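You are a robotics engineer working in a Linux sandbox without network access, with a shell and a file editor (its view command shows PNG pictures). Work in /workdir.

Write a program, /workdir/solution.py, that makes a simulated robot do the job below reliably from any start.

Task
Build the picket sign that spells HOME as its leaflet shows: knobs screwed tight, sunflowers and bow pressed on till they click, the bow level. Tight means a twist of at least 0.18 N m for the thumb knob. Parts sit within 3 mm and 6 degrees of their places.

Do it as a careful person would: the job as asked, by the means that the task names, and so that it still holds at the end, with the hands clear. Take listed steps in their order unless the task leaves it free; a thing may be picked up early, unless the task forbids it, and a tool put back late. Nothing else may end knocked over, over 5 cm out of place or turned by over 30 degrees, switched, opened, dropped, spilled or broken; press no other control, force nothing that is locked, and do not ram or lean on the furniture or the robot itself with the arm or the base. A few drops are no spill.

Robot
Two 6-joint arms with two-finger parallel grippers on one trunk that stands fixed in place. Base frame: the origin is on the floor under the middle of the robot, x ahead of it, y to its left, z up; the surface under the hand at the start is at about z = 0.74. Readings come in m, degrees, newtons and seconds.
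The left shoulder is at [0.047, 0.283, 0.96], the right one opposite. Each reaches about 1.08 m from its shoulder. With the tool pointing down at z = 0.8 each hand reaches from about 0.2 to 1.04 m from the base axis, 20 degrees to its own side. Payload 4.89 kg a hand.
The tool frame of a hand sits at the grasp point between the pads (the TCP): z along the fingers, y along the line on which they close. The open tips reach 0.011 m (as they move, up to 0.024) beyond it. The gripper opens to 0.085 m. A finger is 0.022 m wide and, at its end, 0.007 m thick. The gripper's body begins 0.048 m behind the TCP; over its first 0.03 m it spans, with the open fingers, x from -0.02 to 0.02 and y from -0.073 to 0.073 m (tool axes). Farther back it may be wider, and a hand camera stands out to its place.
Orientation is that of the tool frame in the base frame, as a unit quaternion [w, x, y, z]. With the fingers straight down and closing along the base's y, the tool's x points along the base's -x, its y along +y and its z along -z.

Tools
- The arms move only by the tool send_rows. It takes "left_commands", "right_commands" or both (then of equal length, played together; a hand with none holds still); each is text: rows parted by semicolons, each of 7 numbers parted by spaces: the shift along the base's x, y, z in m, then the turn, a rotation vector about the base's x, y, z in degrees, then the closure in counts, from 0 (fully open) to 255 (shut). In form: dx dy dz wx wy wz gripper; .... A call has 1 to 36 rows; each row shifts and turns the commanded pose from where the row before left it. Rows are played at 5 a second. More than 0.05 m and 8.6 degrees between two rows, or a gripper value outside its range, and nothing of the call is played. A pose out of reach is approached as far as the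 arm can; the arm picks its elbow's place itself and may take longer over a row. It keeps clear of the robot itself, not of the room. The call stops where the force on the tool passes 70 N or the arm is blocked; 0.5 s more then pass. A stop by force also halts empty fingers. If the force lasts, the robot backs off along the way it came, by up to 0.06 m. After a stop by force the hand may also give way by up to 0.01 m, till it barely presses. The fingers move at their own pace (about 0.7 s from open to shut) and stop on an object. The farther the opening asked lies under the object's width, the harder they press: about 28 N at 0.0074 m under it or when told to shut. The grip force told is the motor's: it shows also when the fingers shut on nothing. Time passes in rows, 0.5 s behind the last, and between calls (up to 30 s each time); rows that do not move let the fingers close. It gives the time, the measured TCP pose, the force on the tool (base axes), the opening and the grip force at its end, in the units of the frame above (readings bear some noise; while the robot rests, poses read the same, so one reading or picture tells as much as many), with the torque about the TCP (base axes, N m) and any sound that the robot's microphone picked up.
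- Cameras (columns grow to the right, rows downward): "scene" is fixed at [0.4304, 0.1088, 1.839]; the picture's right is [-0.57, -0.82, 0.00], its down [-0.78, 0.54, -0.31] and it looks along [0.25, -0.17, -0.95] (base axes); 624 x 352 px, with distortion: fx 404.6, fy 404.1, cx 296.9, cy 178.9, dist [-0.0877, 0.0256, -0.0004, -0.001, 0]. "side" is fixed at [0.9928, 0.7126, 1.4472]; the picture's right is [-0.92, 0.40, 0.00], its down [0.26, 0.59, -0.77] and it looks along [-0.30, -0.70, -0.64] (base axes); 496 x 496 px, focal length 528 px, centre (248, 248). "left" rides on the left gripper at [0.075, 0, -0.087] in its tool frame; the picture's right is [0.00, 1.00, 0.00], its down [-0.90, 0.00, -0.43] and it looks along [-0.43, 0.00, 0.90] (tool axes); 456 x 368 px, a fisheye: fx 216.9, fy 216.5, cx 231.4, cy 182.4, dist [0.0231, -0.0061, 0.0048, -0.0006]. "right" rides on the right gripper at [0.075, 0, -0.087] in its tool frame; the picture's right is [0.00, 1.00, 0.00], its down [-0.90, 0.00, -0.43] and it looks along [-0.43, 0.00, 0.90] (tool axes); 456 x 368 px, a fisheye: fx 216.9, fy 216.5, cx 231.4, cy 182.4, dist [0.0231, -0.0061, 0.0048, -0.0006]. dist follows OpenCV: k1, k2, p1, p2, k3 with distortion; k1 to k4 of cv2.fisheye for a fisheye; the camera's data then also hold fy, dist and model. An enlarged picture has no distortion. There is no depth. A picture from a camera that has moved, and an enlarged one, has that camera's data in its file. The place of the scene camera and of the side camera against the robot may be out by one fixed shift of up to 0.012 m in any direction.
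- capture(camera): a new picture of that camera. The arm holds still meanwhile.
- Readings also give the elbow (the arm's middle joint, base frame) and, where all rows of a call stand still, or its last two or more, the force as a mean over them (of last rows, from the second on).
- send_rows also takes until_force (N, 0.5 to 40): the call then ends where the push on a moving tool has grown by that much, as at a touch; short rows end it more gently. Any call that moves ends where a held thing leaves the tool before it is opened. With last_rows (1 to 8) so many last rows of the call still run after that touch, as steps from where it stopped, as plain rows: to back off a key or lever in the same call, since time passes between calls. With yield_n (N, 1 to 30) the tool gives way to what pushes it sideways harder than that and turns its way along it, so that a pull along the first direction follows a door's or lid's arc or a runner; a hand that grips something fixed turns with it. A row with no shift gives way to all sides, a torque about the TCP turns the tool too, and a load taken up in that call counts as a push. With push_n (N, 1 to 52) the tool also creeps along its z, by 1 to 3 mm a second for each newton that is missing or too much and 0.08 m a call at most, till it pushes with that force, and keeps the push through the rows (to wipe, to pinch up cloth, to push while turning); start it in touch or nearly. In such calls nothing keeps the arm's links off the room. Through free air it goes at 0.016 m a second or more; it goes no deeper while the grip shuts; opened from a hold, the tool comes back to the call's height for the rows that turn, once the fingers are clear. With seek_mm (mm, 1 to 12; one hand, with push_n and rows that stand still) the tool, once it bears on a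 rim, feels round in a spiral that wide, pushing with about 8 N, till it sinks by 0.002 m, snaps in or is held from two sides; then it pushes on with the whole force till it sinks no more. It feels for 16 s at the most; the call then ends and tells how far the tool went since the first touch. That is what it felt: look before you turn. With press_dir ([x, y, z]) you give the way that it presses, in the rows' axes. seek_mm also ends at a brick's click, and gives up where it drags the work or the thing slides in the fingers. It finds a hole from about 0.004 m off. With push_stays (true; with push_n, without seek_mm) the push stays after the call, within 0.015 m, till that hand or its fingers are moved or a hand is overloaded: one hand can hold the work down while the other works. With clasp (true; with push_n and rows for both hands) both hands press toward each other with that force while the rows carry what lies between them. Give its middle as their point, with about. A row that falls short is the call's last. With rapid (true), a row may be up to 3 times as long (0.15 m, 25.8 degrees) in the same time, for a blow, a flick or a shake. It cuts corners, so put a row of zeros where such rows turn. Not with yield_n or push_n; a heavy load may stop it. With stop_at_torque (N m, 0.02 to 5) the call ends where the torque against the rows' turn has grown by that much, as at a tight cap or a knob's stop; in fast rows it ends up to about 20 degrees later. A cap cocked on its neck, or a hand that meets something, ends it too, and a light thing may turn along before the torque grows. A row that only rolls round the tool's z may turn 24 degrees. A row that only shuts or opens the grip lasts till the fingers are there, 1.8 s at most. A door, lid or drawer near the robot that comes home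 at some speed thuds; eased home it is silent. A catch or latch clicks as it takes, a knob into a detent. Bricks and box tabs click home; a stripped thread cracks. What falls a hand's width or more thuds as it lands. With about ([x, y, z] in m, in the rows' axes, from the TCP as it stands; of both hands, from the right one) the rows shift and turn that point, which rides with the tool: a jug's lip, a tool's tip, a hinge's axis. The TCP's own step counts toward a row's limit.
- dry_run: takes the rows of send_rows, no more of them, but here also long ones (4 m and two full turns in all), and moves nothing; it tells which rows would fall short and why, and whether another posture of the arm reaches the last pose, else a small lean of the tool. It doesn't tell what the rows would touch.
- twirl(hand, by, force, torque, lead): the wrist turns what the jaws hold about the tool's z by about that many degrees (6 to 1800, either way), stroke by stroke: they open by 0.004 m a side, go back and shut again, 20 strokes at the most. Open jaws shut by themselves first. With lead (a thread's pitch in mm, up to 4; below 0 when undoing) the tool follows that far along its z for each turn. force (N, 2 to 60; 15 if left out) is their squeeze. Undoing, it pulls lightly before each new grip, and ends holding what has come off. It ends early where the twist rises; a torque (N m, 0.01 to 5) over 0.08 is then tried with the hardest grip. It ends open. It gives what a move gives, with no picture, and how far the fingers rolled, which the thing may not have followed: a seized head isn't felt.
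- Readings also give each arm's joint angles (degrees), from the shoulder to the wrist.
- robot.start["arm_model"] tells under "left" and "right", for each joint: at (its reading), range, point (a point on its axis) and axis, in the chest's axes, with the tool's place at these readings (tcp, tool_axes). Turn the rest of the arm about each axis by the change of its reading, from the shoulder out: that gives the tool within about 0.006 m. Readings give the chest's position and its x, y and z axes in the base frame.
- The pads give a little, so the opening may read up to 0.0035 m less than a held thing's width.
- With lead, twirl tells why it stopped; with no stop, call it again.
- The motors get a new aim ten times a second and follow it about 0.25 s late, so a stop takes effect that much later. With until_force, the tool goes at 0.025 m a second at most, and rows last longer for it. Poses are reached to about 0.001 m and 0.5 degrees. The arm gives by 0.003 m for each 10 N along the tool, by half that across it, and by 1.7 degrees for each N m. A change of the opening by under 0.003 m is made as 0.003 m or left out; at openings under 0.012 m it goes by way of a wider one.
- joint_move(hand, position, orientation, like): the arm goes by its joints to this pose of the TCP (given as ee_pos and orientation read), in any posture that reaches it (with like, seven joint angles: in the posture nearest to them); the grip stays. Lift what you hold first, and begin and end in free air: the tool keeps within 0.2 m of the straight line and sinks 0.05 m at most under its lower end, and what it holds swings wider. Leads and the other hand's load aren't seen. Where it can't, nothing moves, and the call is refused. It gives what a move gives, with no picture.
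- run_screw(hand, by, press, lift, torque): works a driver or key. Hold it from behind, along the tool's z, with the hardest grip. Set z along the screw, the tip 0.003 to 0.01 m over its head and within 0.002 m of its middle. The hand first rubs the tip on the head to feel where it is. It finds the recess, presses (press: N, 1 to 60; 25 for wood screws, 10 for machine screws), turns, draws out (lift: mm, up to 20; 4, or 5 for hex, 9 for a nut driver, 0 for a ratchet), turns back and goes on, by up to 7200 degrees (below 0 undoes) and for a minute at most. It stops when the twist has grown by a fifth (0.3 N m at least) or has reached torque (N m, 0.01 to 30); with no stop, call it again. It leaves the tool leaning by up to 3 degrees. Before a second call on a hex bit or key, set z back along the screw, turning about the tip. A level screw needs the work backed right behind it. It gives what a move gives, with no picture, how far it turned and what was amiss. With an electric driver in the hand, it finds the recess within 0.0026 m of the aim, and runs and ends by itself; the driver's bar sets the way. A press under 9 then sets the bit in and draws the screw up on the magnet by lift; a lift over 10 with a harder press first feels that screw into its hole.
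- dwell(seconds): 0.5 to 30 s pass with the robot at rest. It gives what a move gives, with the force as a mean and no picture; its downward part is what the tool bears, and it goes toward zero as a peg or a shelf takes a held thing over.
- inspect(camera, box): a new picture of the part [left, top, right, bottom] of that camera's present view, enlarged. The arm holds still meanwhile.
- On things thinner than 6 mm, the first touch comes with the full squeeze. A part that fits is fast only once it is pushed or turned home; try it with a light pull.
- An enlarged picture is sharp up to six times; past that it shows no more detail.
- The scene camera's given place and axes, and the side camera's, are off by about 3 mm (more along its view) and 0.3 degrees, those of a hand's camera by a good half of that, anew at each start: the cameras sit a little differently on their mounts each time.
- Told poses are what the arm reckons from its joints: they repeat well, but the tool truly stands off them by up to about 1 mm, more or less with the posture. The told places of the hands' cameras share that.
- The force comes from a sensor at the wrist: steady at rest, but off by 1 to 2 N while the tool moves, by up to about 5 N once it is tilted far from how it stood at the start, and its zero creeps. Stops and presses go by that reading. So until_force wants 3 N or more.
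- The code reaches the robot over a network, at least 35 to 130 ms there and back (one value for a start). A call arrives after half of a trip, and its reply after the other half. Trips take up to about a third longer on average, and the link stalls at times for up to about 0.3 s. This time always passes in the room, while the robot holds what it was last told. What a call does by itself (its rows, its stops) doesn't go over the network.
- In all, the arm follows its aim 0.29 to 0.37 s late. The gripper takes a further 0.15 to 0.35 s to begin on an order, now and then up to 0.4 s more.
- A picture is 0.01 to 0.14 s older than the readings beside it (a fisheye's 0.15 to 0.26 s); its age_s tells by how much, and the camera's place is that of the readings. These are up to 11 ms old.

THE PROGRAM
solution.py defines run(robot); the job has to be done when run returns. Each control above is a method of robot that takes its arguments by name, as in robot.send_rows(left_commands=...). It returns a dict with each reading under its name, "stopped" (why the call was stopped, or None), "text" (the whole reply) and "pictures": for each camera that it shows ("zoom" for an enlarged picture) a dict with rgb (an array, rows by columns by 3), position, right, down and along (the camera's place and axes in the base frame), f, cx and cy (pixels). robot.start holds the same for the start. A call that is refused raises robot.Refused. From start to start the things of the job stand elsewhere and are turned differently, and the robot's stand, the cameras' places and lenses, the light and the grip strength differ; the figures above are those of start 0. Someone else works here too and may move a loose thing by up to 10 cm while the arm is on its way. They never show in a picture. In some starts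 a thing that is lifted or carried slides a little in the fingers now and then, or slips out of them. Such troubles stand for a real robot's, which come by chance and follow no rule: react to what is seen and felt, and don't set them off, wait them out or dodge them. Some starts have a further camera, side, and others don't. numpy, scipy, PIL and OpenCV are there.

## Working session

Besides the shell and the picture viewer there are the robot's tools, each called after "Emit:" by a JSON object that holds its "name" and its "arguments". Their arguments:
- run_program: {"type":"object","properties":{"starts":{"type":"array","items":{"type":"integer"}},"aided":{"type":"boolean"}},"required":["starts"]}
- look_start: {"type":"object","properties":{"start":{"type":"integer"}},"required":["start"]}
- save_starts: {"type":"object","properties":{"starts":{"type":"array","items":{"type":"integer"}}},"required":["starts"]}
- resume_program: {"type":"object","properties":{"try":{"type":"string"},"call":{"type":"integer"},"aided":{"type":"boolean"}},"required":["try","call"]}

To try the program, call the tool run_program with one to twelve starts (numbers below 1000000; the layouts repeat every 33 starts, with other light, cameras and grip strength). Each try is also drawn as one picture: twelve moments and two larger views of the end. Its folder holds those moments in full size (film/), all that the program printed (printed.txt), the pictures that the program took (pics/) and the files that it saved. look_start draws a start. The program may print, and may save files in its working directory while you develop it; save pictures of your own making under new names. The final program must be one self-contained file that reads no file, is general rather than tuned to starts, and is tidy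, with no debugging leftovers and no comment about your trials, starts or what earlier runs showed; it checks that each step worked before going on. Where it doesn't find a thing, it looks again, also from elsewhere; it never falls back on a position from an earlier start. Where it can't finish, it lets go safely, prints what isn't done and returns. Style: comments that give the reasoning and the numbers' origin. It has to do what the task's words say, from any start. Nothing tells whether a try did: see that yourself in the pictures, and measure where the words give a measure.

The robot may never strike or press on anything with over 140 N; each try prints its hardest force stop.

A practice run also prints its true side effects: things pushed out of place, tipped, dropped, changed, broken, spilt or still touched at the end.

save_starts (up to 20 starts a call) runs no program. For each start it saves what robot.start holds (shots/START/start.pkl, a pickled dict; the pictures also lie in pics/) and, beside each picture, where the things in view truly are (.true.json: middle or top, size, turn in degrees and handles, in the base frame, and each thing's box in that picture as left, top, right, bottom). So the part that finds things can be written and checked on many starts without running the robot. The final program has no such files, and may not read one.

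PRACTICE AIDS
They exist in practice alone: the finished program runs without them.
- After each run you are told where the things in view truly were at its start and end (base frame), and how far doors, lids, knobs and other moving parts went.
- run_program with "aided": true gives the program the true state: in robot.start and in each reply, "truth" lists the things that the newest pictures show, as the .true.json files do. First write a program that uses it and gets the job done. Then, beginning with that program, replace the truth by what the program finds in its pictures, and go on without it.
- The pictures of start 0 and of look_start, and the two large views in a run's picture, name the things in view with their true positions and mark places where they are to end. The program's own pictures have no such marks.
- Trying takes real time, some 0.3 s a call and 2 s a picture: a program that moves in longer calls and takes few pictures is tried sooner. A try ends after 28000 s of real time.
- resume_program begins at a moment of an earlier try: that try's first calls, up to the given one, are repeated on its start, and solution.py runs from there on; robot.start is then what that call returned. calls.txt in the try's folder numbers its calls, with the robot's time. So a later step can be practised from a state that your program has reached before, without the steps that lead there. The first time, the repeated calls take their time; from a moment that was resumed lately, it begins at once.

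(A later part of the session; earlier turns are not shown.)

```bash
cd /workdir && cat runs/009_start10/printed.txt | tail -5; grep -vE "shows|flat |stock|refit|refind|letters" runs/009_start10/log.txt | cut -c1-210 | head -120
```

```text
calibrated right [-1.542  0.778  2.843] [-0.034 -0.024 -0.01 ] [685.5 -14.5 761.1] tilt 0.1 head 0.22 [-0.092  0.025] [0.46, 0.47, 0.62, 0.43, 0.55, 0.69]
calibrated left [-1.247 -1.583  0.407] [ 0.073 -0.014  0.004] [688.4 -14.8 761. ] tilt 0.0 head 0.05 [-0.087 -0.014] [0.39, 0.51, 0.64, 0.61, 0.56, 0.62]
STEP white picket (0, 99.0, 0) t 86.5 61.4
  located white picket [636.4 370.2 756.1] tilt 0.0 head 0.03 share 0.69 views 18
  plan direct left spin 0 pitch 0 offset 0 open 68 cost 0.7 goal [688.3  84.2 761. ] tilt 0.0 head 0.05
    gripped 0.0521 hold [ 0.1  0.1 23. ] tilt 179.8 head -179.92
    in hand 23 shift [-0.184 -0.199 -0.203] turn [-0.036 -0.253 -0.087] share 0.84 w 0.0521
    host [-0.244  0.373  0.126] turn -0.12 share 0.44 102
    down: height 1.2 off [ 0.071 -0.144] force [-0.3  0.1 -0.3] True
    check 24 [0.02  0.239 0.76 ] turn 0.15 share 0.89
STEP green picket (0, 33.0, 0) t 133.9 61.4
  located green picket [636.2 285.1 756.2] tilt 0.1 head 0.01 share 0.67 views 25
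  plan direct left spin 0 pitch 0 offset 0 open 68 cost 1.7 goal [688.2  18.6 761.1] tilt 0.0 head -0.07
    gripped 0.0521 hold [-0.7 -0.  23.1] tilt 179.6 head -179.59
    in hand 30 shift [-0.513 -0.177 -0.32 ] turn [-0.016 -0.169 -0.012] share 0.82 w 0.0521
    host [ 0.232 -0.223 -0.043] turn 0.02 share 0.47 126
    down: height 1.1 off [-0.108  0.024] force [-0.4  0.6 -0.5] True
    check 31 [-0.117  0.098  0.559] turn 0.26 share 0.91
STEP white picket (0, -33.0, 0) t 186.1 61.4
  located white picket [ 634.1 -314.7  755.8] tilt 0.1 head 0.22 share 0.69 views 32
  plan direct right spin 0 pitch 0 offset 0 open 68 cost 1.7 goal [688.4 -47.7 761.1] tilt 0.0 head -0.06
    gripped 0.0521 hold [ 0.5 -0.  22.9] tilt 179.7 head 179.99
    in hand 37 shift [-0.21   0.14  -0.042] turn [-0.062 -0.067  0.044] share 0.86 w 0.0521
    host [-2.852  0.083 -0.11 ] turn 0.24 share 0.56 76
    down: height 1.0 off [0.111 0.023] force [ 0.3 -0.6  1.8] True
    check 38 [-0.208 -0.058  0.629] turn 0.20 share 0.90
STEP green picket (0, -99.0, 0) t 190.6 249.5
  located green picket [ 683.  -394.6  754.8] tilt 3.0 head 178.50 share 0.69 views 39
  plan direct right spin 180 pitch 0 offset 0 open 68 cost 2.4 goal [ 685.9 -113.6  761. ] tilt 0.0 head 0.18
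    gripped 0.0521 hold [ 0.4 -0.1 23. ] tilt 179.8 head -0.14
    in hand 44 shift [-0.16   0.082  0.051] turn [-0.004 -0.34  -0.033] share 0.89 w 0.0521
    host [-0.434 -0.398 -0.06 ] turn 0.11 share 0.55 55
    down: height 26.8 off [0.165 0.627] force [ 1.  -0.1  1.1] True
    press: height 26.8 force [ 1.12 -0.22  3.63] {'stopped': None, 'time_s': 301.5}
    press: height 26.8 force [ 0.1  -0.53  7.93] {'stopped': None, 'time_s': 302.8}
    press: height 26.8 force [-0.5  -0.71 10.26] {'stopped': None, 'time_s': 304.1}
    press: height 26.7 force [-1.6  -1.13 14.36] {'stopped': None, 'time_s': 305.4}
    press: height 26.7 force [-2.13 -1.3  16.57] {'stopped': None, 'time_s': 306.8}
    press: height 26.6 force [-3.45 -1.74 20.58] {'stopped': None, 'time_s': 308.1}
    press: height 26.6 force [-2.41 -0.01 22.12] {'stopped': None, 'time_s': 309.4}
    press: height 26.1 force [-3.39 -0.34 24.72] {'stopped': None, 'time_s': 310.7}
    check 45 [ 0.935 -3.495 -0.045] turn 0.24 share 0.24
STEP rail (62.0, 0, 9.0) t 190.6 317.0
  located rail [851.6 -14.7 756. ] tilt 0.1 head 0.07 share 0.63 views 46
  plan direct left spin 270 pitch 0 offset 0 open 42 cost 1.2 goal [747.1 -14.6 769.9] tilt 0.0 head 0.29
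    gripped 0.026 hold [-0.7  0.1 25.8] tilt 179.8 head 90.26
    in hand 51 shift [-1.375 -0.166 -0.56 ] turn [ 0.01   0.373 -0.015] share 0.74 w 0.026
    host [ 3.267  0.145 -0.011] turn -0.22 share 0.66 84
    down: height 19.9 off [-0.19  -0.454] force [-0.1  0.5  1. ] True
    press: height 19.4 force [0.19 0.35 2.02] {'stopped': None, 'time_s': 373.5}
    press: height 19.2 force [-2.14 -0.45  3.56] {'stopped': None, 'time_s': 374.8}
    press: height 17.8 force [-2.8  -0.36  5.48] {'stopped': None, 'time_s': 376.1}
    press: height 14.1 force [-0.48 -3.62  0.62] {'stopped': None, 'time_s': 377.4}
    press: height 12.3 force [-1.28 -2.8   1.79] {'stopped': None, 'time_s': 378.8}
    press: height 11.6 force [-0.96 -2.85  1.68] {'stopped': None, 'time_s': 380.1}
    press: height 10.9 force [-1.52 -3.37  3.27] {'stopped': None, 'time_s': 381.4}
    press: height 10.0 force [-2.1  -3.31  4.53] {'stopped': None, 'time_s': 382.8}
    check 52 [ 0.627 -0.873  0.132] turn 0.27 share 0.75
STEP rail (-62.0, 0, 9.0) t 389.5 323.0
  located rail [548.8 -14.7 755.9] tilt 0.1 head 0.08 share 0.41 views 53
  plan direct left spin 270 pitch 0 offset 0 open 42 cost 1.2 goal [626.4 -14.9 769.9] tilt 0.0 head 0.07
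    gripped 0.026 hold [-0.4 -0.1 26.5] tilt 179.6 head 90.37
    in hand 58 shift [-1.445 -0.13  -0.561] turn [ 0.008  0.467 -0.352] share 0.77 w 0.026
    host [-0.08   0.335 -0.074] turn 0.05 share 0.62 80
    down: height 18.8 off [0.398 0.092] force [ 0.  -0.5 -0.3] True
    press: height 18.8 force [-0.33 -0.22  1.89] {'stopped': None, 'time_s': 442.4}
    press: height 18.8 force [-1.25  0.54  6.28] {'stopped': None, 'time_s': 443.7}
    press: height 18.6 force [-1.8   0.47  8.43] {'stopped': None, 'time_s': 445.0}
    press: height 18.5 force [-2.44  0.66 10.66] {'stopped': None, 'time_s': 446.3}
    press: height 18.4 force [-1.17 -0.69 14.27] {'stopped': None, 'time_s': 447.6}
    press: height 9.0 force [-1.27 -2.18  1.81] {'stopped': None, 'time_s': 448.9}
    press: height 8.9 force [-1.39 -2.85  0.7 ] {'stopped': None, 'time_s': 450.2}
    press: height 6.5 force [-1.85 -2.74  0.71] {'stopped': None, 'time_s': 451.5}
    check 59 [0.736 1.214 0.295] turn -0.15 share 0.68
STEP knob (62.0, 99.0, 18.0) t 457.8 323.0
  located knob [626.5 195.1 748.4] tilt 0.0 head 0.28 share 0.75 views 60
  plan direct left spin 0 pitch 0 offset 0 open 43 cost 0.0 goal [750.1  84.7 778.8] tilt 0.0 head 0.12
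    gripped 0.0273 hold [-0.3 -0.9 28. ] tilt 179.6 head -179.86
    in hand 65 shift [ 0.25  -0.262 -1.277] turn [-0.116 -1.349  0.475] share 0.99 w 0.0273
    host [0. 0. 0.] turn 0.00 share 0.00 0
    down: height 8.3 off [ 0.423 -0.504] force [-0.6 -0.9 -0.4] True
    twirl: height 5.4 off [-1.777 -0.604] force [-0.18 -0.52 -0.7 ] {'stopped': None, 'time_s': 574.2, 'fingers rolled': 1070.0, 'strokes': 7}
    twirl: height 3.0 off [-1.177 -0.404] force [ 0.05 -0.2  -0.39] {'stopped': None, 'time_s': 636.9, 'fingers rolled': 900.0, 'strokes': 6}
    twirl: height 1.6 off [-0.977 -0.304] force [ 0.14 -0.24 -0.47] {'stopped': 'the twist at the wrist rose to the torque asked for', 'time_s': 671.6, 'fingers rolled': 181.0, 'strokes': 4}
    check 66 [0.657 0.194 0.382] turn 0.75 share 0.80
STEP knob (-62.0, 99.0, 18.0) t 674.4 323.0
  located knob [550.5 154.1 748.7] tilt 0.0 head 2.35 share 0.73 views 67
  plan direct left spin 0 pitch 0 offset 0 open 43 cost 0.0 goal [626.1  84.4 778.8] tilt 0.0 head 0.12
    gripped 0.0267 hold [ 0.1  0.3 27.5] tilt 179.8 head 179.93
    in hand 72 shift [-0.149 -0.32  -1.502] turn [ 0.052 -1.393 -0.158] share 0.99 w 0.0267
    host [0. 0. 0.] turn 0.00 share 0.00 0
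    down: height 7.9 off [-0.947  0.258] force [-0.5 -0.3 -0.7] True
    twirl: height 4.9 off [-2.047  0.558] force [-0.09 -0.33 -0.72] {'stopped': None, 'time_s': 783.9, 'fingers rolled': 1070.0, 'strokes': 7}
    twirl: height 2.3 off [-1.747  0.658] force [ 0.21 -0.16 -0.22] {'stopped': None, 'time_s': 848.0, 'fingers rolled': 900.0, 'strokes': 6}
    twirl: height 1.0 off [-2.147  0.558] force [-0.15 -0.55 -0.44] {'stopped': 'the twist at the wrist rose to the torque asked for', 'time_s': 883.2, 'fingers rolled': 202.0, 'strokes': 4}
    check 73 [-0.552  1.097  0.422] turn -0.62 share 0.80
STEP knob (62.0, -99.0, 18.0) t 886.5 323.0
  located knob [ 623.7 -224.8  748.8] tilt 0.1 head -2.21 share 0.76 views 74
  plan direct right spin 0 pitch 0 offset 0 open 43 cost 0.0 goal [ 750.5 -113.3  778.9] tilt 0.0 head 0.12
    gripped 0.0267 hold [ 0.  -0.2 27.8] tilt 179.7 head 179.95
    in hand 79 shift [ 0.238  0.04  -0.379] turn [ 0.009 -0.983 -0.185] share 1.00 w 0.0267
    host [0. 0. 0.] turn 0.00 share 0.00 0
    down: height 10.3 off [ 0.027 -0.06 ] force [-0.2 -0.1  1.6] True
    twirl: height 11.5 off [ 4.427 -6.36 ] force [ 0.84 -0.95  1.01] {'stopped': 'the grip shut on nothing', 'time_s': 952.1, 'fingers rolled': 140.0, 'strokes': 2}
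    twirl: height 11.0 off [-2.573 -6.86 ] force [0.15 0.33 0.89] {'stopped': 'the grip shut on nothing', 'time_s': 973.4, 'fingers rolled': 180.0, 'strokes': 2}
    twirl: height 11.0 off [-2.573 -6.86 ] force [0.12 0.34 0.91] {'stopped': 'the jaws are shut, and hold nothing', 'time_s': 975.6, 'fingers rolled': 0.0, 'strokes': 0}
    check 80 [-0.964 -0.793 -0.005] turn 0.04 share 0.11
STEP knob (-62.0, -99.0, 18.0) t 890.5 979.2
  located knob [ 575.9 -254.6  748.9] tilt 0.1 head -1.69 share 0.73 views 81
  plan direct right spin 0 pitch 0 offset 0 open 43 cost 0.0 goal [ 626.5 -113.6  778.9] tilt 0.0 head 0.12
    gripped 0.0267 hold [ 0.2 -0.3 27.4] tilt 179.9 head -179.97
    in hand 86 shift [ 0.137  0.02  -0.878] turn [-0.081 -0.965  0.533] share 0.96 w 0.0267
    host [0. 0. 0.] turn 0.00 share 0.00 0
    down: height 10.5 off [0.485 0.266] force [0.3 0.4 1.3] True
    twirl: height 10.7 off [ 2.985 -3.634] force [0.4  0.42 1.18] {'stopped': 'the grip shut on nothing', 'time_s': 1032.3, 'fingers rolled': 140.0, 'strokes': 2}
    twirl: height 10.7 off [ 2.985 -3.534] force [0.38 0.45 1.2 ] {'stopped': 'the jaws are shut, and hold nothing', 'time_s': 1034.5, 'fingers rolled': 0.0, 'strokes': 0}
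    twirl: height 10.7 off [ 2.985 -3.534] force [0.38 0.47 1.16] {'stopped': 'the jaws are shut, and hold nothing', 'time_s': 1036.7, 'fingers rolled': 0.0, 'strokes': 0}
    check 87 [1.731 3.171 0.015] turn 0.01 share 0.06
STEP sunflower (62.0, 33.0, 18.0) t 890.5 1040.2
  located sunflower [756.7 195.2 748. ] tilt 0.0 head 5.36 share 0.41 views 88
```

View /workdir/runs/009_start10/film.png

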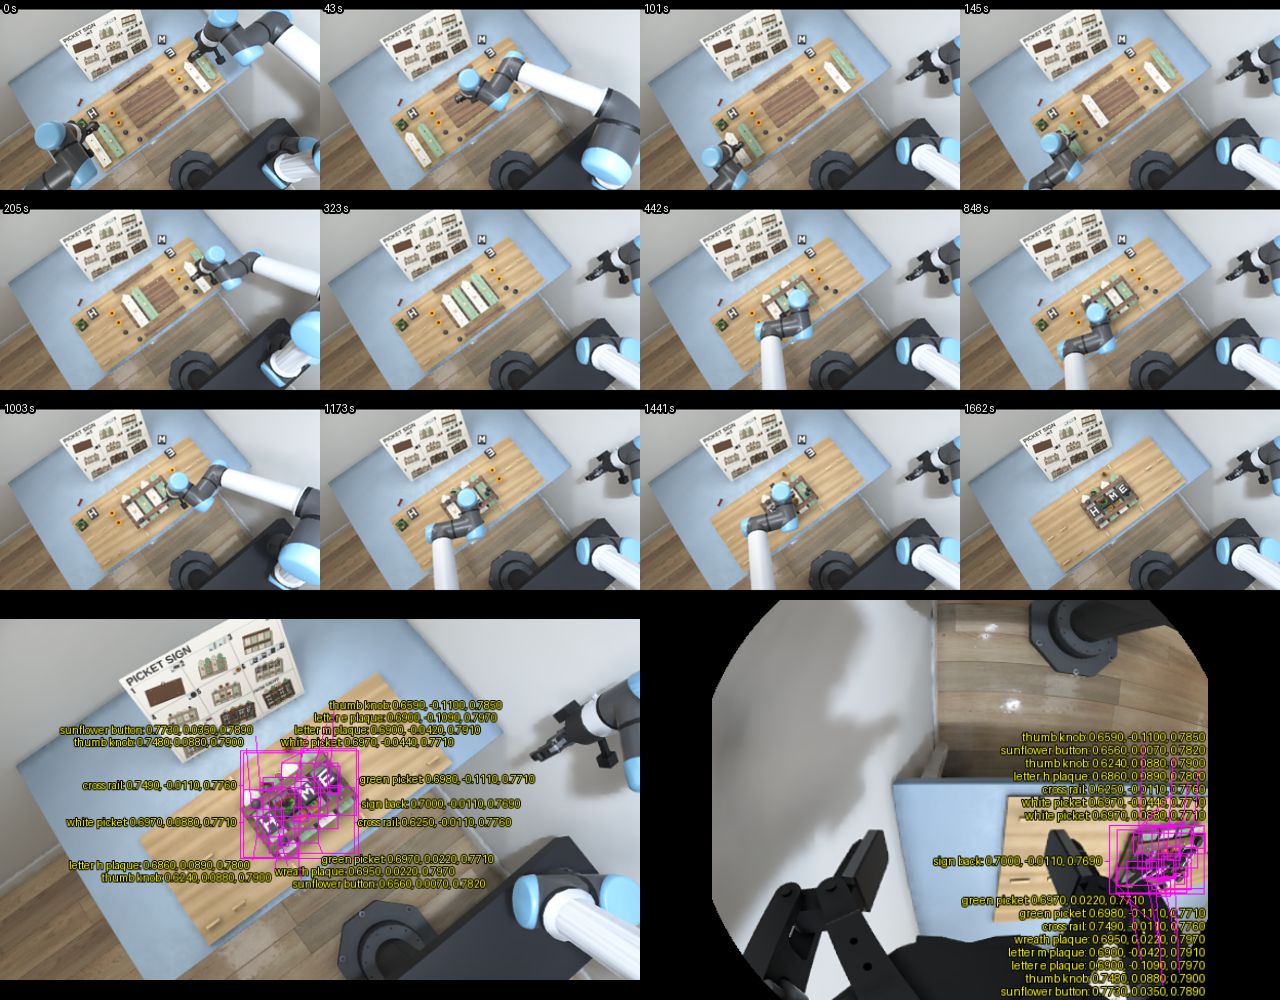

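```bash
cd /workdir && grep -vE "shows|flat |stock|refit|refind|letters|located" runs/009_start10/log.txt | sed "s/'stopped': None, //; s/'time_s': [0-9.]*//" | cut -c1-150 | sed -n '/STEP sunflower/,$p' | awk '/press:/{n++; if(n%3!=0 && $0 !~ /sound|click/) next} {print}' ; grep -h -i -o "sound[^|]*\|microphone.*\|click.*" runs/009_start10/full.txt | sort | uniq -c | head
```

```text
STEP sunflower (62.0, 33.0, 18.0) t 890.5 1040.2
  plan direct left spin 0 pitch 0 offset 0 open 53 cost 0.0 goal [750.2  18.7 778.9] tilt 0.0 head 0.12
  plan direct left spin 0 pitch 0 offset 0 open 53 cost 0.0 goal [750.2  18.7 778.9] tilt 0.0 head 0.12
    gripped 0.0363 hold [-0.1  0.5 29.5] tilt 179.9 head -179.92
    in hand 97 shift [-0.121 -0.238 -1.524] turn [-0.044 -3.536 -0.68 ] share 0.45 w 0.0363
    host [0. 0. 0.] turn 0.00 share 0.00 0
    down: height 11.0 off [-0.094  0.93 ] force [-0.8 -0.4  0.3] True
    press: height 10.9 force [-1.97  0.17  8.18] {}
    press: height 10.8 force [-0.77  0.83 16.79] {}
    check 98 [-1.415 -0.475 -0.003] turn -0.17 share 0.12
STEP sunflower (-62.0, 33.0, 18.0) t 1120.4 1044.0
  plan direct left spin 0 pitch 0 offset 0 open 53 cost 0.0 goal [626.2  18.4 778.8] tilt 0.0 head 0.12
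    gripped 0.0369 hold [ 0.3  0.6 30.1] tilt 179.8 head 179.65
    in hand 104 shift [-0.114 -0.178 -1.978] turn [-0.044 -4.308  0.286] share 0.47 w 0.0369
    host [0. 0. 0.] turn 0.00 share 0.00 0
    down: height 10.6 off [ 0.685 -0.428] force [ 0.  -0.4 -0.3] True
    press: height 10.6 force [-0.52 -0.05  1.96] {}
    press: height 10.6 force [-0.86 -0.29 12.4 ] {}
    press: height 10.6 force [-2.39  0.66 20.58] {}
    check 105 [-1.264 -0.963 -0.005] turn 0.01 share 0.11
STEP sunflower (62.0, -33.0, 18.0) t 1182.4 1044.0
  plan direct right spin 0 pitch 0 offset 0 open 53 cost 0.0 goal [750.4 -47.3 778.9] tilt 0.0 head 0.12
    gripped 0.0369 hold [-0.6  0.5 30.2] tilt 179.9 head 179.74
    in hand 111 shift [-0.539  0.039 -0.926] turn [ 0.021 -2.884  0.685] share 0.47 w 0.0369
    host [0. 0. 0.] turn 0.00 share 0.00 0
    down: height 10.4 off [-0.32   0.268] force [ 0.3 -0.1  1.3] True
    press: height 10.4 force [-1.02 -0.57  6.91] {}
    press: height 10.2 force [-2.03 -1.51 14.08] {}
    press: height 9.7 force [ 1.92 -1.17 21.42] {}
    check 112 [-3.792  0.433 -0.019] turn -0.06 share 0.12
STEP sunflower (-62.0, -33.0, 18.0) t 1186.7 1253.2
  plan direct right spin 0 pitch 0 offset 0 open 53 cost 0.0 goal [626.4 -47.6 778.9] tilt 0.0 head 0.12
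    gripped 0.0369 hold [ 0.7 -0.1 29.9] tilt 179.4 head 179.80
    in hand 118 shift [ 0.066  0.001 -0.792] turn [ 0.02  -3.018  0.258] share 0.48 w 0.0369
    host [0. 0. 0.] turn 0.00 share 0.00 0
    down: height 10.7 off [ 0.006 -0.199] force [0.6 0.3 2. ] True
    press: height 10.6 force [-1.77 -0.73 10.44] {}
    press: height 10.3 force [ 0.65 -1.04 19.61] {}
    check 119 [-1.608  0.402 -0.009] turn -0.14 share 0.06
STEP H (0, 99.0, 9.0) t 1186.7 1311.9
  plan direct left spin 0 pitch 0 offset 0 open 66 cost 0.0 goal [688.1  84.5 769.8] tilt 0.0 head 0.12
    gripped 0.0499 hold [ 0.2 -0.1 26.1] tilt 179.7 head -179.76
    in hand 125 shift [-0.579 -0.231 -0.141] turn [-0.108  0.354 -0.634] share 0.94 w 0.0499
    host [-0.007  4.024  0.061] turn -0.02 share 0.92 12
    down: height 1.8 off [-0.722 -0.014] force [ 0.1 -0.5  0.4] True
    press: height 1.7 force [-0.3  -0.26  2.23] {}
    press: height 1.3 force [-2.61  0.77 10.96] {}
    press: height 1.1 force [-5.47  1.98 21.48] {}
    check 126 [-0.291  0.142  0.015] turn -0.22 share 0.91
STEP wreath (0, 33.0, 9.0) t 1379.0 1316.0
      wreath [-0.566 -0.541  0.039 -0.336]
  plan direct left spin 180 pitch 0 offset 0 open 66 cost 3.1 goal [688.2  22.5 769.9] tilt 0.0 head 0.10
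    gripped 0.0499 hold [-0.1  0.1 25.5] tilt 179.8 head -0.31
    in hand 132 shift [-0.667 -0.292  0.479] turn [ 0.25  -0.303  0.214] share 0.80 w 0.0499
    host [ 0.    -0.06   0.047] turn 0.04 share 0.95 10
    down: height 9.2 off [-0.09  -0.055] force [ 0.2 -0.2  0.8] True
    press: height 8.8 force [ 0.55 -0.21  5.56] {}
    press: height 8.5 force [ 0.93  0.88 13.29] {}
    press: height 8.2 force [ 0.88  0.45 20.9 ] {}
    check 133 [1.697 0.741 0.084] turn -2.34 share 0.40
STEP M (0, -33.0, 9.0) t 1444.5 1316.0
  plan direct right spin 90 pitch 0 offset 0 open 72 cost 3.0 goal [688.4 -43.5 770. ] tilt 0.0 head 0.14
    gripped 0.0561 hold [-0.2 -0.1 24.8] tilt 179.9 head -89.94
    in hand 142 shift [ 0.857  0.028 -0.01 ] turn [ 0.238 -0.874 -0.025] share 0.87 w 0.0561
    host [0. 0. 0.] turn 0.00 share 0.00 0
    down: height 19.2 off [1.221 0.703] force [1.5 0.4 4.4] True
    press: height 19.0 force [ 1.8  -1.37 13.25] {, 'stops so far': '1, the hardest at 78 N'}
    press: height 18.7 force [ 1.58 -0.98 20.93] {, 'stops so far': '1, the hardest at 78 N'}
    check 143 [-2.742 -1.361 -0.003] turn 0.96 share 0.21
STEP E (0, -99.0, 9.0) t 1450.8 1517.4
  plan direct right spin 270 pitch 0 offset 0 open 72 cost 2.5 goal [ 688.5 -109.5  770. ] tilt 0.0 head 0.14
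    gripped 0.0561 hold [ 0.4 -0.8 23.7] tilt 179.6 head 90.23
    in hand 149 shift [1.828 0.123 0.357] turn [ 0.089  0.103 -0.351] share 0.84 w 0.0561
    host [0. 0. 0.] turn 0.00 share 0.00 0
    down: height 24.3 off [0.702 0.443] force [-0.7  0.8  7.2] True
    press: height 24.5 force [0.04 2.15 8.48] {, 'stops so far': '3, the hardest at 86 N'}
    press: height 24.3 force [ 0.21  0.42 16.9 ] {, 'stops so far': '3, the hardest at 86 N'}
    press: height 24.0 force [-1.07 -0.56 25.45] {, 'stops so far': '3, the hardest at 86 N'}
    check 150 [1.408 0.201 0.156] turn -0.18 share 0.27
STEP bow (18.0, 33.0, 34.0) t 1450.8 1590.1
  plan direct left spin 0 pitch 0 offset 0 open 62 cost 0.2 goal [706.2  22.5 795. ] tilt 0.0 head 0.14
    gripped 0.0459 hold [-0.2  0.4 22.6] tilt 180.0 head 179.58
    in hand 156 shift [-1.231 -0.259  0.518] turn [-0.223 -0.958  1.085] share 0.89 w 0.0459
    host [ 4.375 -0.524  0.107] turn 0.12 share 0.47 124
    down: height 5.9 off [ 0.06  -0.088] force [ 0.7 -0.1  1.9] True
    press: height 5.3 force [ 0.9  -0.14  5.64] {, 'stops so far': '3, the hardest at 86 N'}
    press: height 4.9 force [ 0.46 -0.09 13.49] {, 'stops so far': '3, the hardest at 86 N'}
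    press: height 3.9 force [-1.3   0.48 21.26] {, 'stops so far': '3, the hardest at 86 N'}
    check 157 [0.962 0.162 0.404] turn 0.18 share 0.61
```

```bash
cd /workdir && ls && wc -l src/*.py && cat build.py && cat src/05_dev.py src/10_geom.py src/20_models.py
```

```text
build.py
dev
m.png
m2.png
mont.py
pics
runs
shots
show_truth.py
solution.py
src
start0
   13 src/05_dev.py
  123 src/10_geom.py
  102 src/20_models.py
  251 src/30_fit.py
  233 src/40_survey.py
  150 src/50_arm.py
  117 src/55_grasp.py
  261 src/60_scene.py
  324 src/70_job.py
 1574 total
import glob,sys
final='final' in sys.argv
extra=[a for a in sys.argv[1:] if a.endswith('.py')]
t=''.join(open(f).read() for f in sorted(glob.glob('/workdir/src/*.py'))+extra)
if final: t=''.join(l for l in t.splitlines(True) if not l.rstrip().endswith('#DEV'))
open('/workdir/solution.py','w').write(t); compile(t,'s','exec'); print(len(t.splitlines()),'lines')
import pickle, os, time  #DEV
LOGS = {}  #DEV
SHOTS = []  #DEV
def note(*a, level=1):  #DEV
    import numpy as np  #DEV
    np.set_printoptions(precision=3, suppress=True, linewidth=250)  #DEV
    if not LOGS: LOGS.update({1: open('log.txt', 'w'), 2: open('full.txt', 'w')})  #DEV
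    for k in range(level, 3): LOGS[k].write(' '.join(str(x) for x in a) + '\n'); LOGS[k].flush()  #DEV
def keep(arm, shot, view):  #DEV
    view.number = len(SHOTS); SHOTS.append(0)  #DEV
    pickle.dump(dict(shot=shot, mount=arm.mount, opening=arm.opening, correction=arm.correction, tint=arm.tint, side=arm.side, time=arm.reply['time_s']), open('v%03d.pkl' % view.number, 'wb'))  #DEV
    note('    view', view.number, level=2)  #DEV
def show(T): return '%s tilt %.1f head %.2f' % ((T[:3, 3] * 1000).round(1), tilt(T), heading(T))  #DEV
import functools
import itertools

import cv2
import numpy as np
from scipy.ndimage import gaussian_filter
from scipy.spatial import ConvexHull
from scipy.spatial.transform import Rotation

MM = 0.001
UP = np.array([0.0, 0.0, 1.0])


# ---------------------------------------------------------------- geometry

def unit(v):
    return np.asarray(v, float) / np.linalg.norm(v)


def rot(vector):
    """Rotation matrix of a rotation vector in degrees."""
    return Rotation.from_rotvec(np.asarray(vector, float), degrees=True).as_matrix()


def rotvec(matrix):
    return Rotation.from_matrix(matrix).as_rotvec(degrees=True)


def rot_z(degrees):
    return rot([0, 0, degrees])


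def swing(a, b):
    """Rotation vector (degrees) of the shortest turn from direction a to direction b."""
    axis = np.cross(a, b)
    sine = np.linalg.norm(axis)
    if sine < 1e-9:
        return np.zeros(3) if np.dot(a, b) > 0 else 180 * unit(np.cross(a, [0.6, 0.8, 0.1]))
    return axis / sine * np.degrees(np.arctan2(sine, np.dot(a, b)))


def angle(a, b):
    return float(np.linalg.norm(swing(a, b)))


def wrap(degrees, period=360):
    return (degrees + period / 2) % period - period / 2


def frame(place=(0, 0, 0), axes=None):
    """A pose as a 4 x 4 matrix."""
    pose = np.eye(4)
    pose[:3, 3] = place
    if axes is not None:
        pose[:3, :3] = axes
    return pose


def inverse(pose):
    return frame(-pose[:3, :3].T @ pose[:3, 3], pose[:3, :3].T)


def carry(pose, points):
    """Points of a pose's own frame, in the frame that the pose is given in."""
    return np.asarray(points, float) @ pose[:3, :3].T + pose[:3, 3]


def shifted(pose, shift):
    return frame(pose[:3, 3] + shift, pose[:3, :3])


def heading(pose):
    return float(np.degrees(np.arctan2(pose[1, 0], pose[0, 0])))


def tilt(pose):
    return angle(pose[:3, 2], UP)


class Solid:
    """A convex body, given by its corners."""

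    def __init__(self, corners):
        self.corners = np.asarray(corners, float)
        self.planes = np.unique(ConvexHull(self.corners).equations.round(7), axis=0)
        self.middle = self.corners.mean(0)
        self.radius = np.linalg.norm(self.corners - self.middle, axis=1).max()

    def crossed(self, eye, points, reach, margin):
        """Which sight lines eye + t (point - eye), 0 < t < reach, pass through the grown body."""
        slope = (points - eye) @ self.planes[:, :3].T
        start = self.planes[:, :3] @ eye + self.planes[:, 3] - margin
        cut = -start / np.where(np.abs(slope) < 1e-12, 1e-12, slope)
        enter = np.where(slope <= -1e-12, cut, 0).max(1)
        leave = np.where(slope > -1e-12, cut, reach).min(1)
        return np.maximum(enter, 0) < np.minimum(leave, reach)

    def gap(self, points):
        """Distance of points from the body (a lower bound near corners; below 0 inside)."""
        return (points @ self.planes[:, :3].T + self.planes[:, 3]).max(1)


def ring(radius, z, x=0.0, y=0.0, count=28):
    """A level circle; like the three helpers below it takes millimetres and gives metres."""
    turn = np.arange(count) * 2 * np.pi / count
    return np.c_[x + radius * np.cos(turn), y + radius * np.sin(turn), np.full(count, z)] * MM


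def outline(corners, z):
    return np.c_[np.asarray(corners, float), np.full(len(corners), z)] * MM


def prism(corners, bottom, top):
    return Solid(np.vstack([outline(corners, bottom), outline(corners, top)]))


def turned(profile, x=0.0, y=0.0, count=28):
    """A body of revolution from (radius, z) pairs."""
    return Solid(np.vstack([ring(radius, z, x, y, count) for radius, z in profile]))


def oblong(x0, x1, y0, y1):
    return [(x0, y0), (x1, y0), (x1, y1), (x0, y1)]


# ---------------------------------------------------------------- the kit
# Sizes are in mm, measured in close-up pictures of the parts. Each part's frame has its origin in
# the middle of its underside, z out of the sign's face and x toward the sign's top (the ring).

BRIGHT, DARK = np.ones(3) / 3 ** 0.5, -np.ones(3) / 3 ** 0.5


class Layer:
    """Shapes of one colour: solids (their joint silhouette counts) or flat outlines.

    shade is the colour step from outside to inside, or None where it has to be learnt from the
    picture. Small details are only used once the search is no wider than reach (mm).
    """

    def __init__(self, shapes, shade=None, reach=99.0, weight=1.0, hidden_by=()):
        self.shapes, self.shade, self.reach = shapes, shade, reach * MM
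        self.weight, self.hidden_by = weight, hidden_by


class Model:
    """A part: its body, the layers by which it is seen, and the turn after which it repeats."""

    def __init__(self, solids, layers, period=360):
        self.solids, self.layers, self.period = solids, layers, period
        self.corners = np.vstack([solid.corners for solid in solids])
        self.middle = (self.corners.min(0) + self.corners.max(0)) / 2
        self.radius = np.linalg.norm(self.corners - self.middle, axis=1).max()

    def at(self, pose):
        return [(solid, pose) for solid in self.solids]


ROUND = 0  # the period of a part that looks the same at every turn

# The back's origin lies on its face. The outer columns are threaded studs, the inner ones pegs.
ROWS = (-62.0, 62.0)
COLUMNS = (99.0, 33.0, -33.0, -99.0)
PEG_TOP = 28.0
PEGS = [turned([(3, 0), (3, PEG_TOP - 2), (1.8, PEG_TOP)], x, y, 16) for x in ROWS for y in COLUMNS]
PANEL = prism(oblong(-85, 85, -145, 145), -12, 0)
BACK = Model([PANEL] + PEGS, [Layer([PANEL], weight=0.5, hidden_by=PEGS), Layer(PEGS, reach=3)])
HANGER = ring(11.5, -6, 98)

PLANK = 9.0  # thickness of pickets and rails
PICKET_OUTLINE = [(-95, -26), (92, -26), (118, 0), (92, 26), (-95, 26)]
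SLAT = prism(PICKET_OUTLINE, 0, PLANK)
BOSS = prism(oblong(-7.5, 7.5, -7.5, 7.5), PLANK, 16)
PICKET = Model([SLAT, BOSS], [Layer([SLAT], weight=0.5), Layer([BOSS], reach=2, weight=0.5),
                              Layer([ring(3.5, PLANK, x) for x in ROWS], DARK, 3, 3)])

RAIL_OUTLINE = oblong(-13, 13, -135, 135)
BAR = prism(RAIL_OUTLINE, 0, PLANK)
RAIL = Model([BAR], [Layer([BAR], weight=0.5),
                     Layer([ring(3.5, PLANK, 0, y) for y in COLUMNS], DARK, 3, 3)], 180)

KNOB_SOLIDS = [turned([(13.6, 5.5), (13.6, 15.4), (9, 17.8), (3, 19)]), turned([(9, 0), (9, 5.5)])]
KNOB = Model(KNOB_SOLIDS, [Layer(KNOB_SOLIDS)], ROUND)

# The petals' jagged rim only gives the sunflower's rough place; its dark heart gives the exact one.
PETALS = turned([(15.5, 14), (16.5, 17.6)])
HEART = turned([(8.1, 17.6), (5.7, 19.8), (2, 21)])
STALK = turned([(9.3, 0), (9.3, 12)])
SUNFLOWER = Model([turned([(9.3, 11), (18.5, 15), (17, 19)]), HEART, STALK],
                  [Layer([PETALS], weight=0.3), Layer([HEART], reach=4),
                   Layer([STALK], reach=2, weight=0.5, hidden_by=[turned([(19, 11), (19, 19)])])],
                  ROUND)

PLATE_OUTLINE = oblong(-28, 28, -25, 25)
PLATE = prism(PLATE_OUTLINE, 0, 14)
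LETTERS = {
    'H': [(21, 17), (21, 10), (3.5, 10), (3.5, -10), (21, -10), (21, -17), (-21, -17), (-21, -10),
          (-3.5, -10), (-3.5, 10), (-21, 10), (-21, 17)],
    'M': [(21, 17), (21, 10), (2.5, 0), (21, -10), (21, -17), (-21, -17), (-21, -10), (7, -10),
          (-11, 0), (7, 10), (-21, 10), (-21, 17)],
    'E': [(21, 17), (21, -14), (14, -14), (14, 10), (3.5, 10), (3.5, -9.5), (-3.5, -9.5),
          (-3.5, 10), (-14, 10), (-14, -14), (-21, -14), (-21, 17)],
}
POST_X, POST_SHOULDER, POST_TOP = 18.0, 25.0, 32.0
GARLAND = turned([(23, 14), (23, 20), (19, 24)], -1)
POST = [turned([(6, POST_SHOULDER - 0.5), (6, POST_SHOULDER + 0.3)], POST_X),
        turned([(2.9, POST_SHOULDER), (2.9, 30.5), (1.9, POST_TOP)], POST_X, count=16)]
WREATH = Model([PLATE, GARLAND] + POST,
               [Layer([PLATE], hidden_by=[GARLAND] + POST), Layer(POST, reach=2, weight=2)])
BARE_PLAQUE = Model([PLATE], [Layer([PLATE])], 180)


def letter_plaque(letter):
    face = Layer([outline(LETTERS[letter], 16)], BRIGHT, 2)
    return Model([PLATE, prism(oblong(-21, 21, -17, 17), 14, 16)], [Layer([PLATE]), face],
                 180 if letter == 'H' else 360)


LOBE = [(2.8, 5), (7.5, 16.5), (7.5, 19.5), (6, 21.8), (2.5, 23)]
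BOW_SOLIDS = [turned([(5.7, 0), (5.7, 11.8)])] + [
    prism([(flip * x, side * y) for x, y in LOBE for flip in (1, -1)], 0, 10.6) for side in (1, -1)]
BOW = Model(BOW_SOLIDS, [Layer(BOW_SOLIDS)], 180)

MODELS = {'back': BACK, 'white picket': PICKET, 'green picket': PICKET, 'rail': RAIL, 'knob': KNOB,
          'sunflower': SUNFLOWER, 'plaque': BARE_PLAQUE, 'wreath': WREATH, 'bow': BOW,
          **{letter: letter_plaque(letter) for letter in LETTERS}}
```

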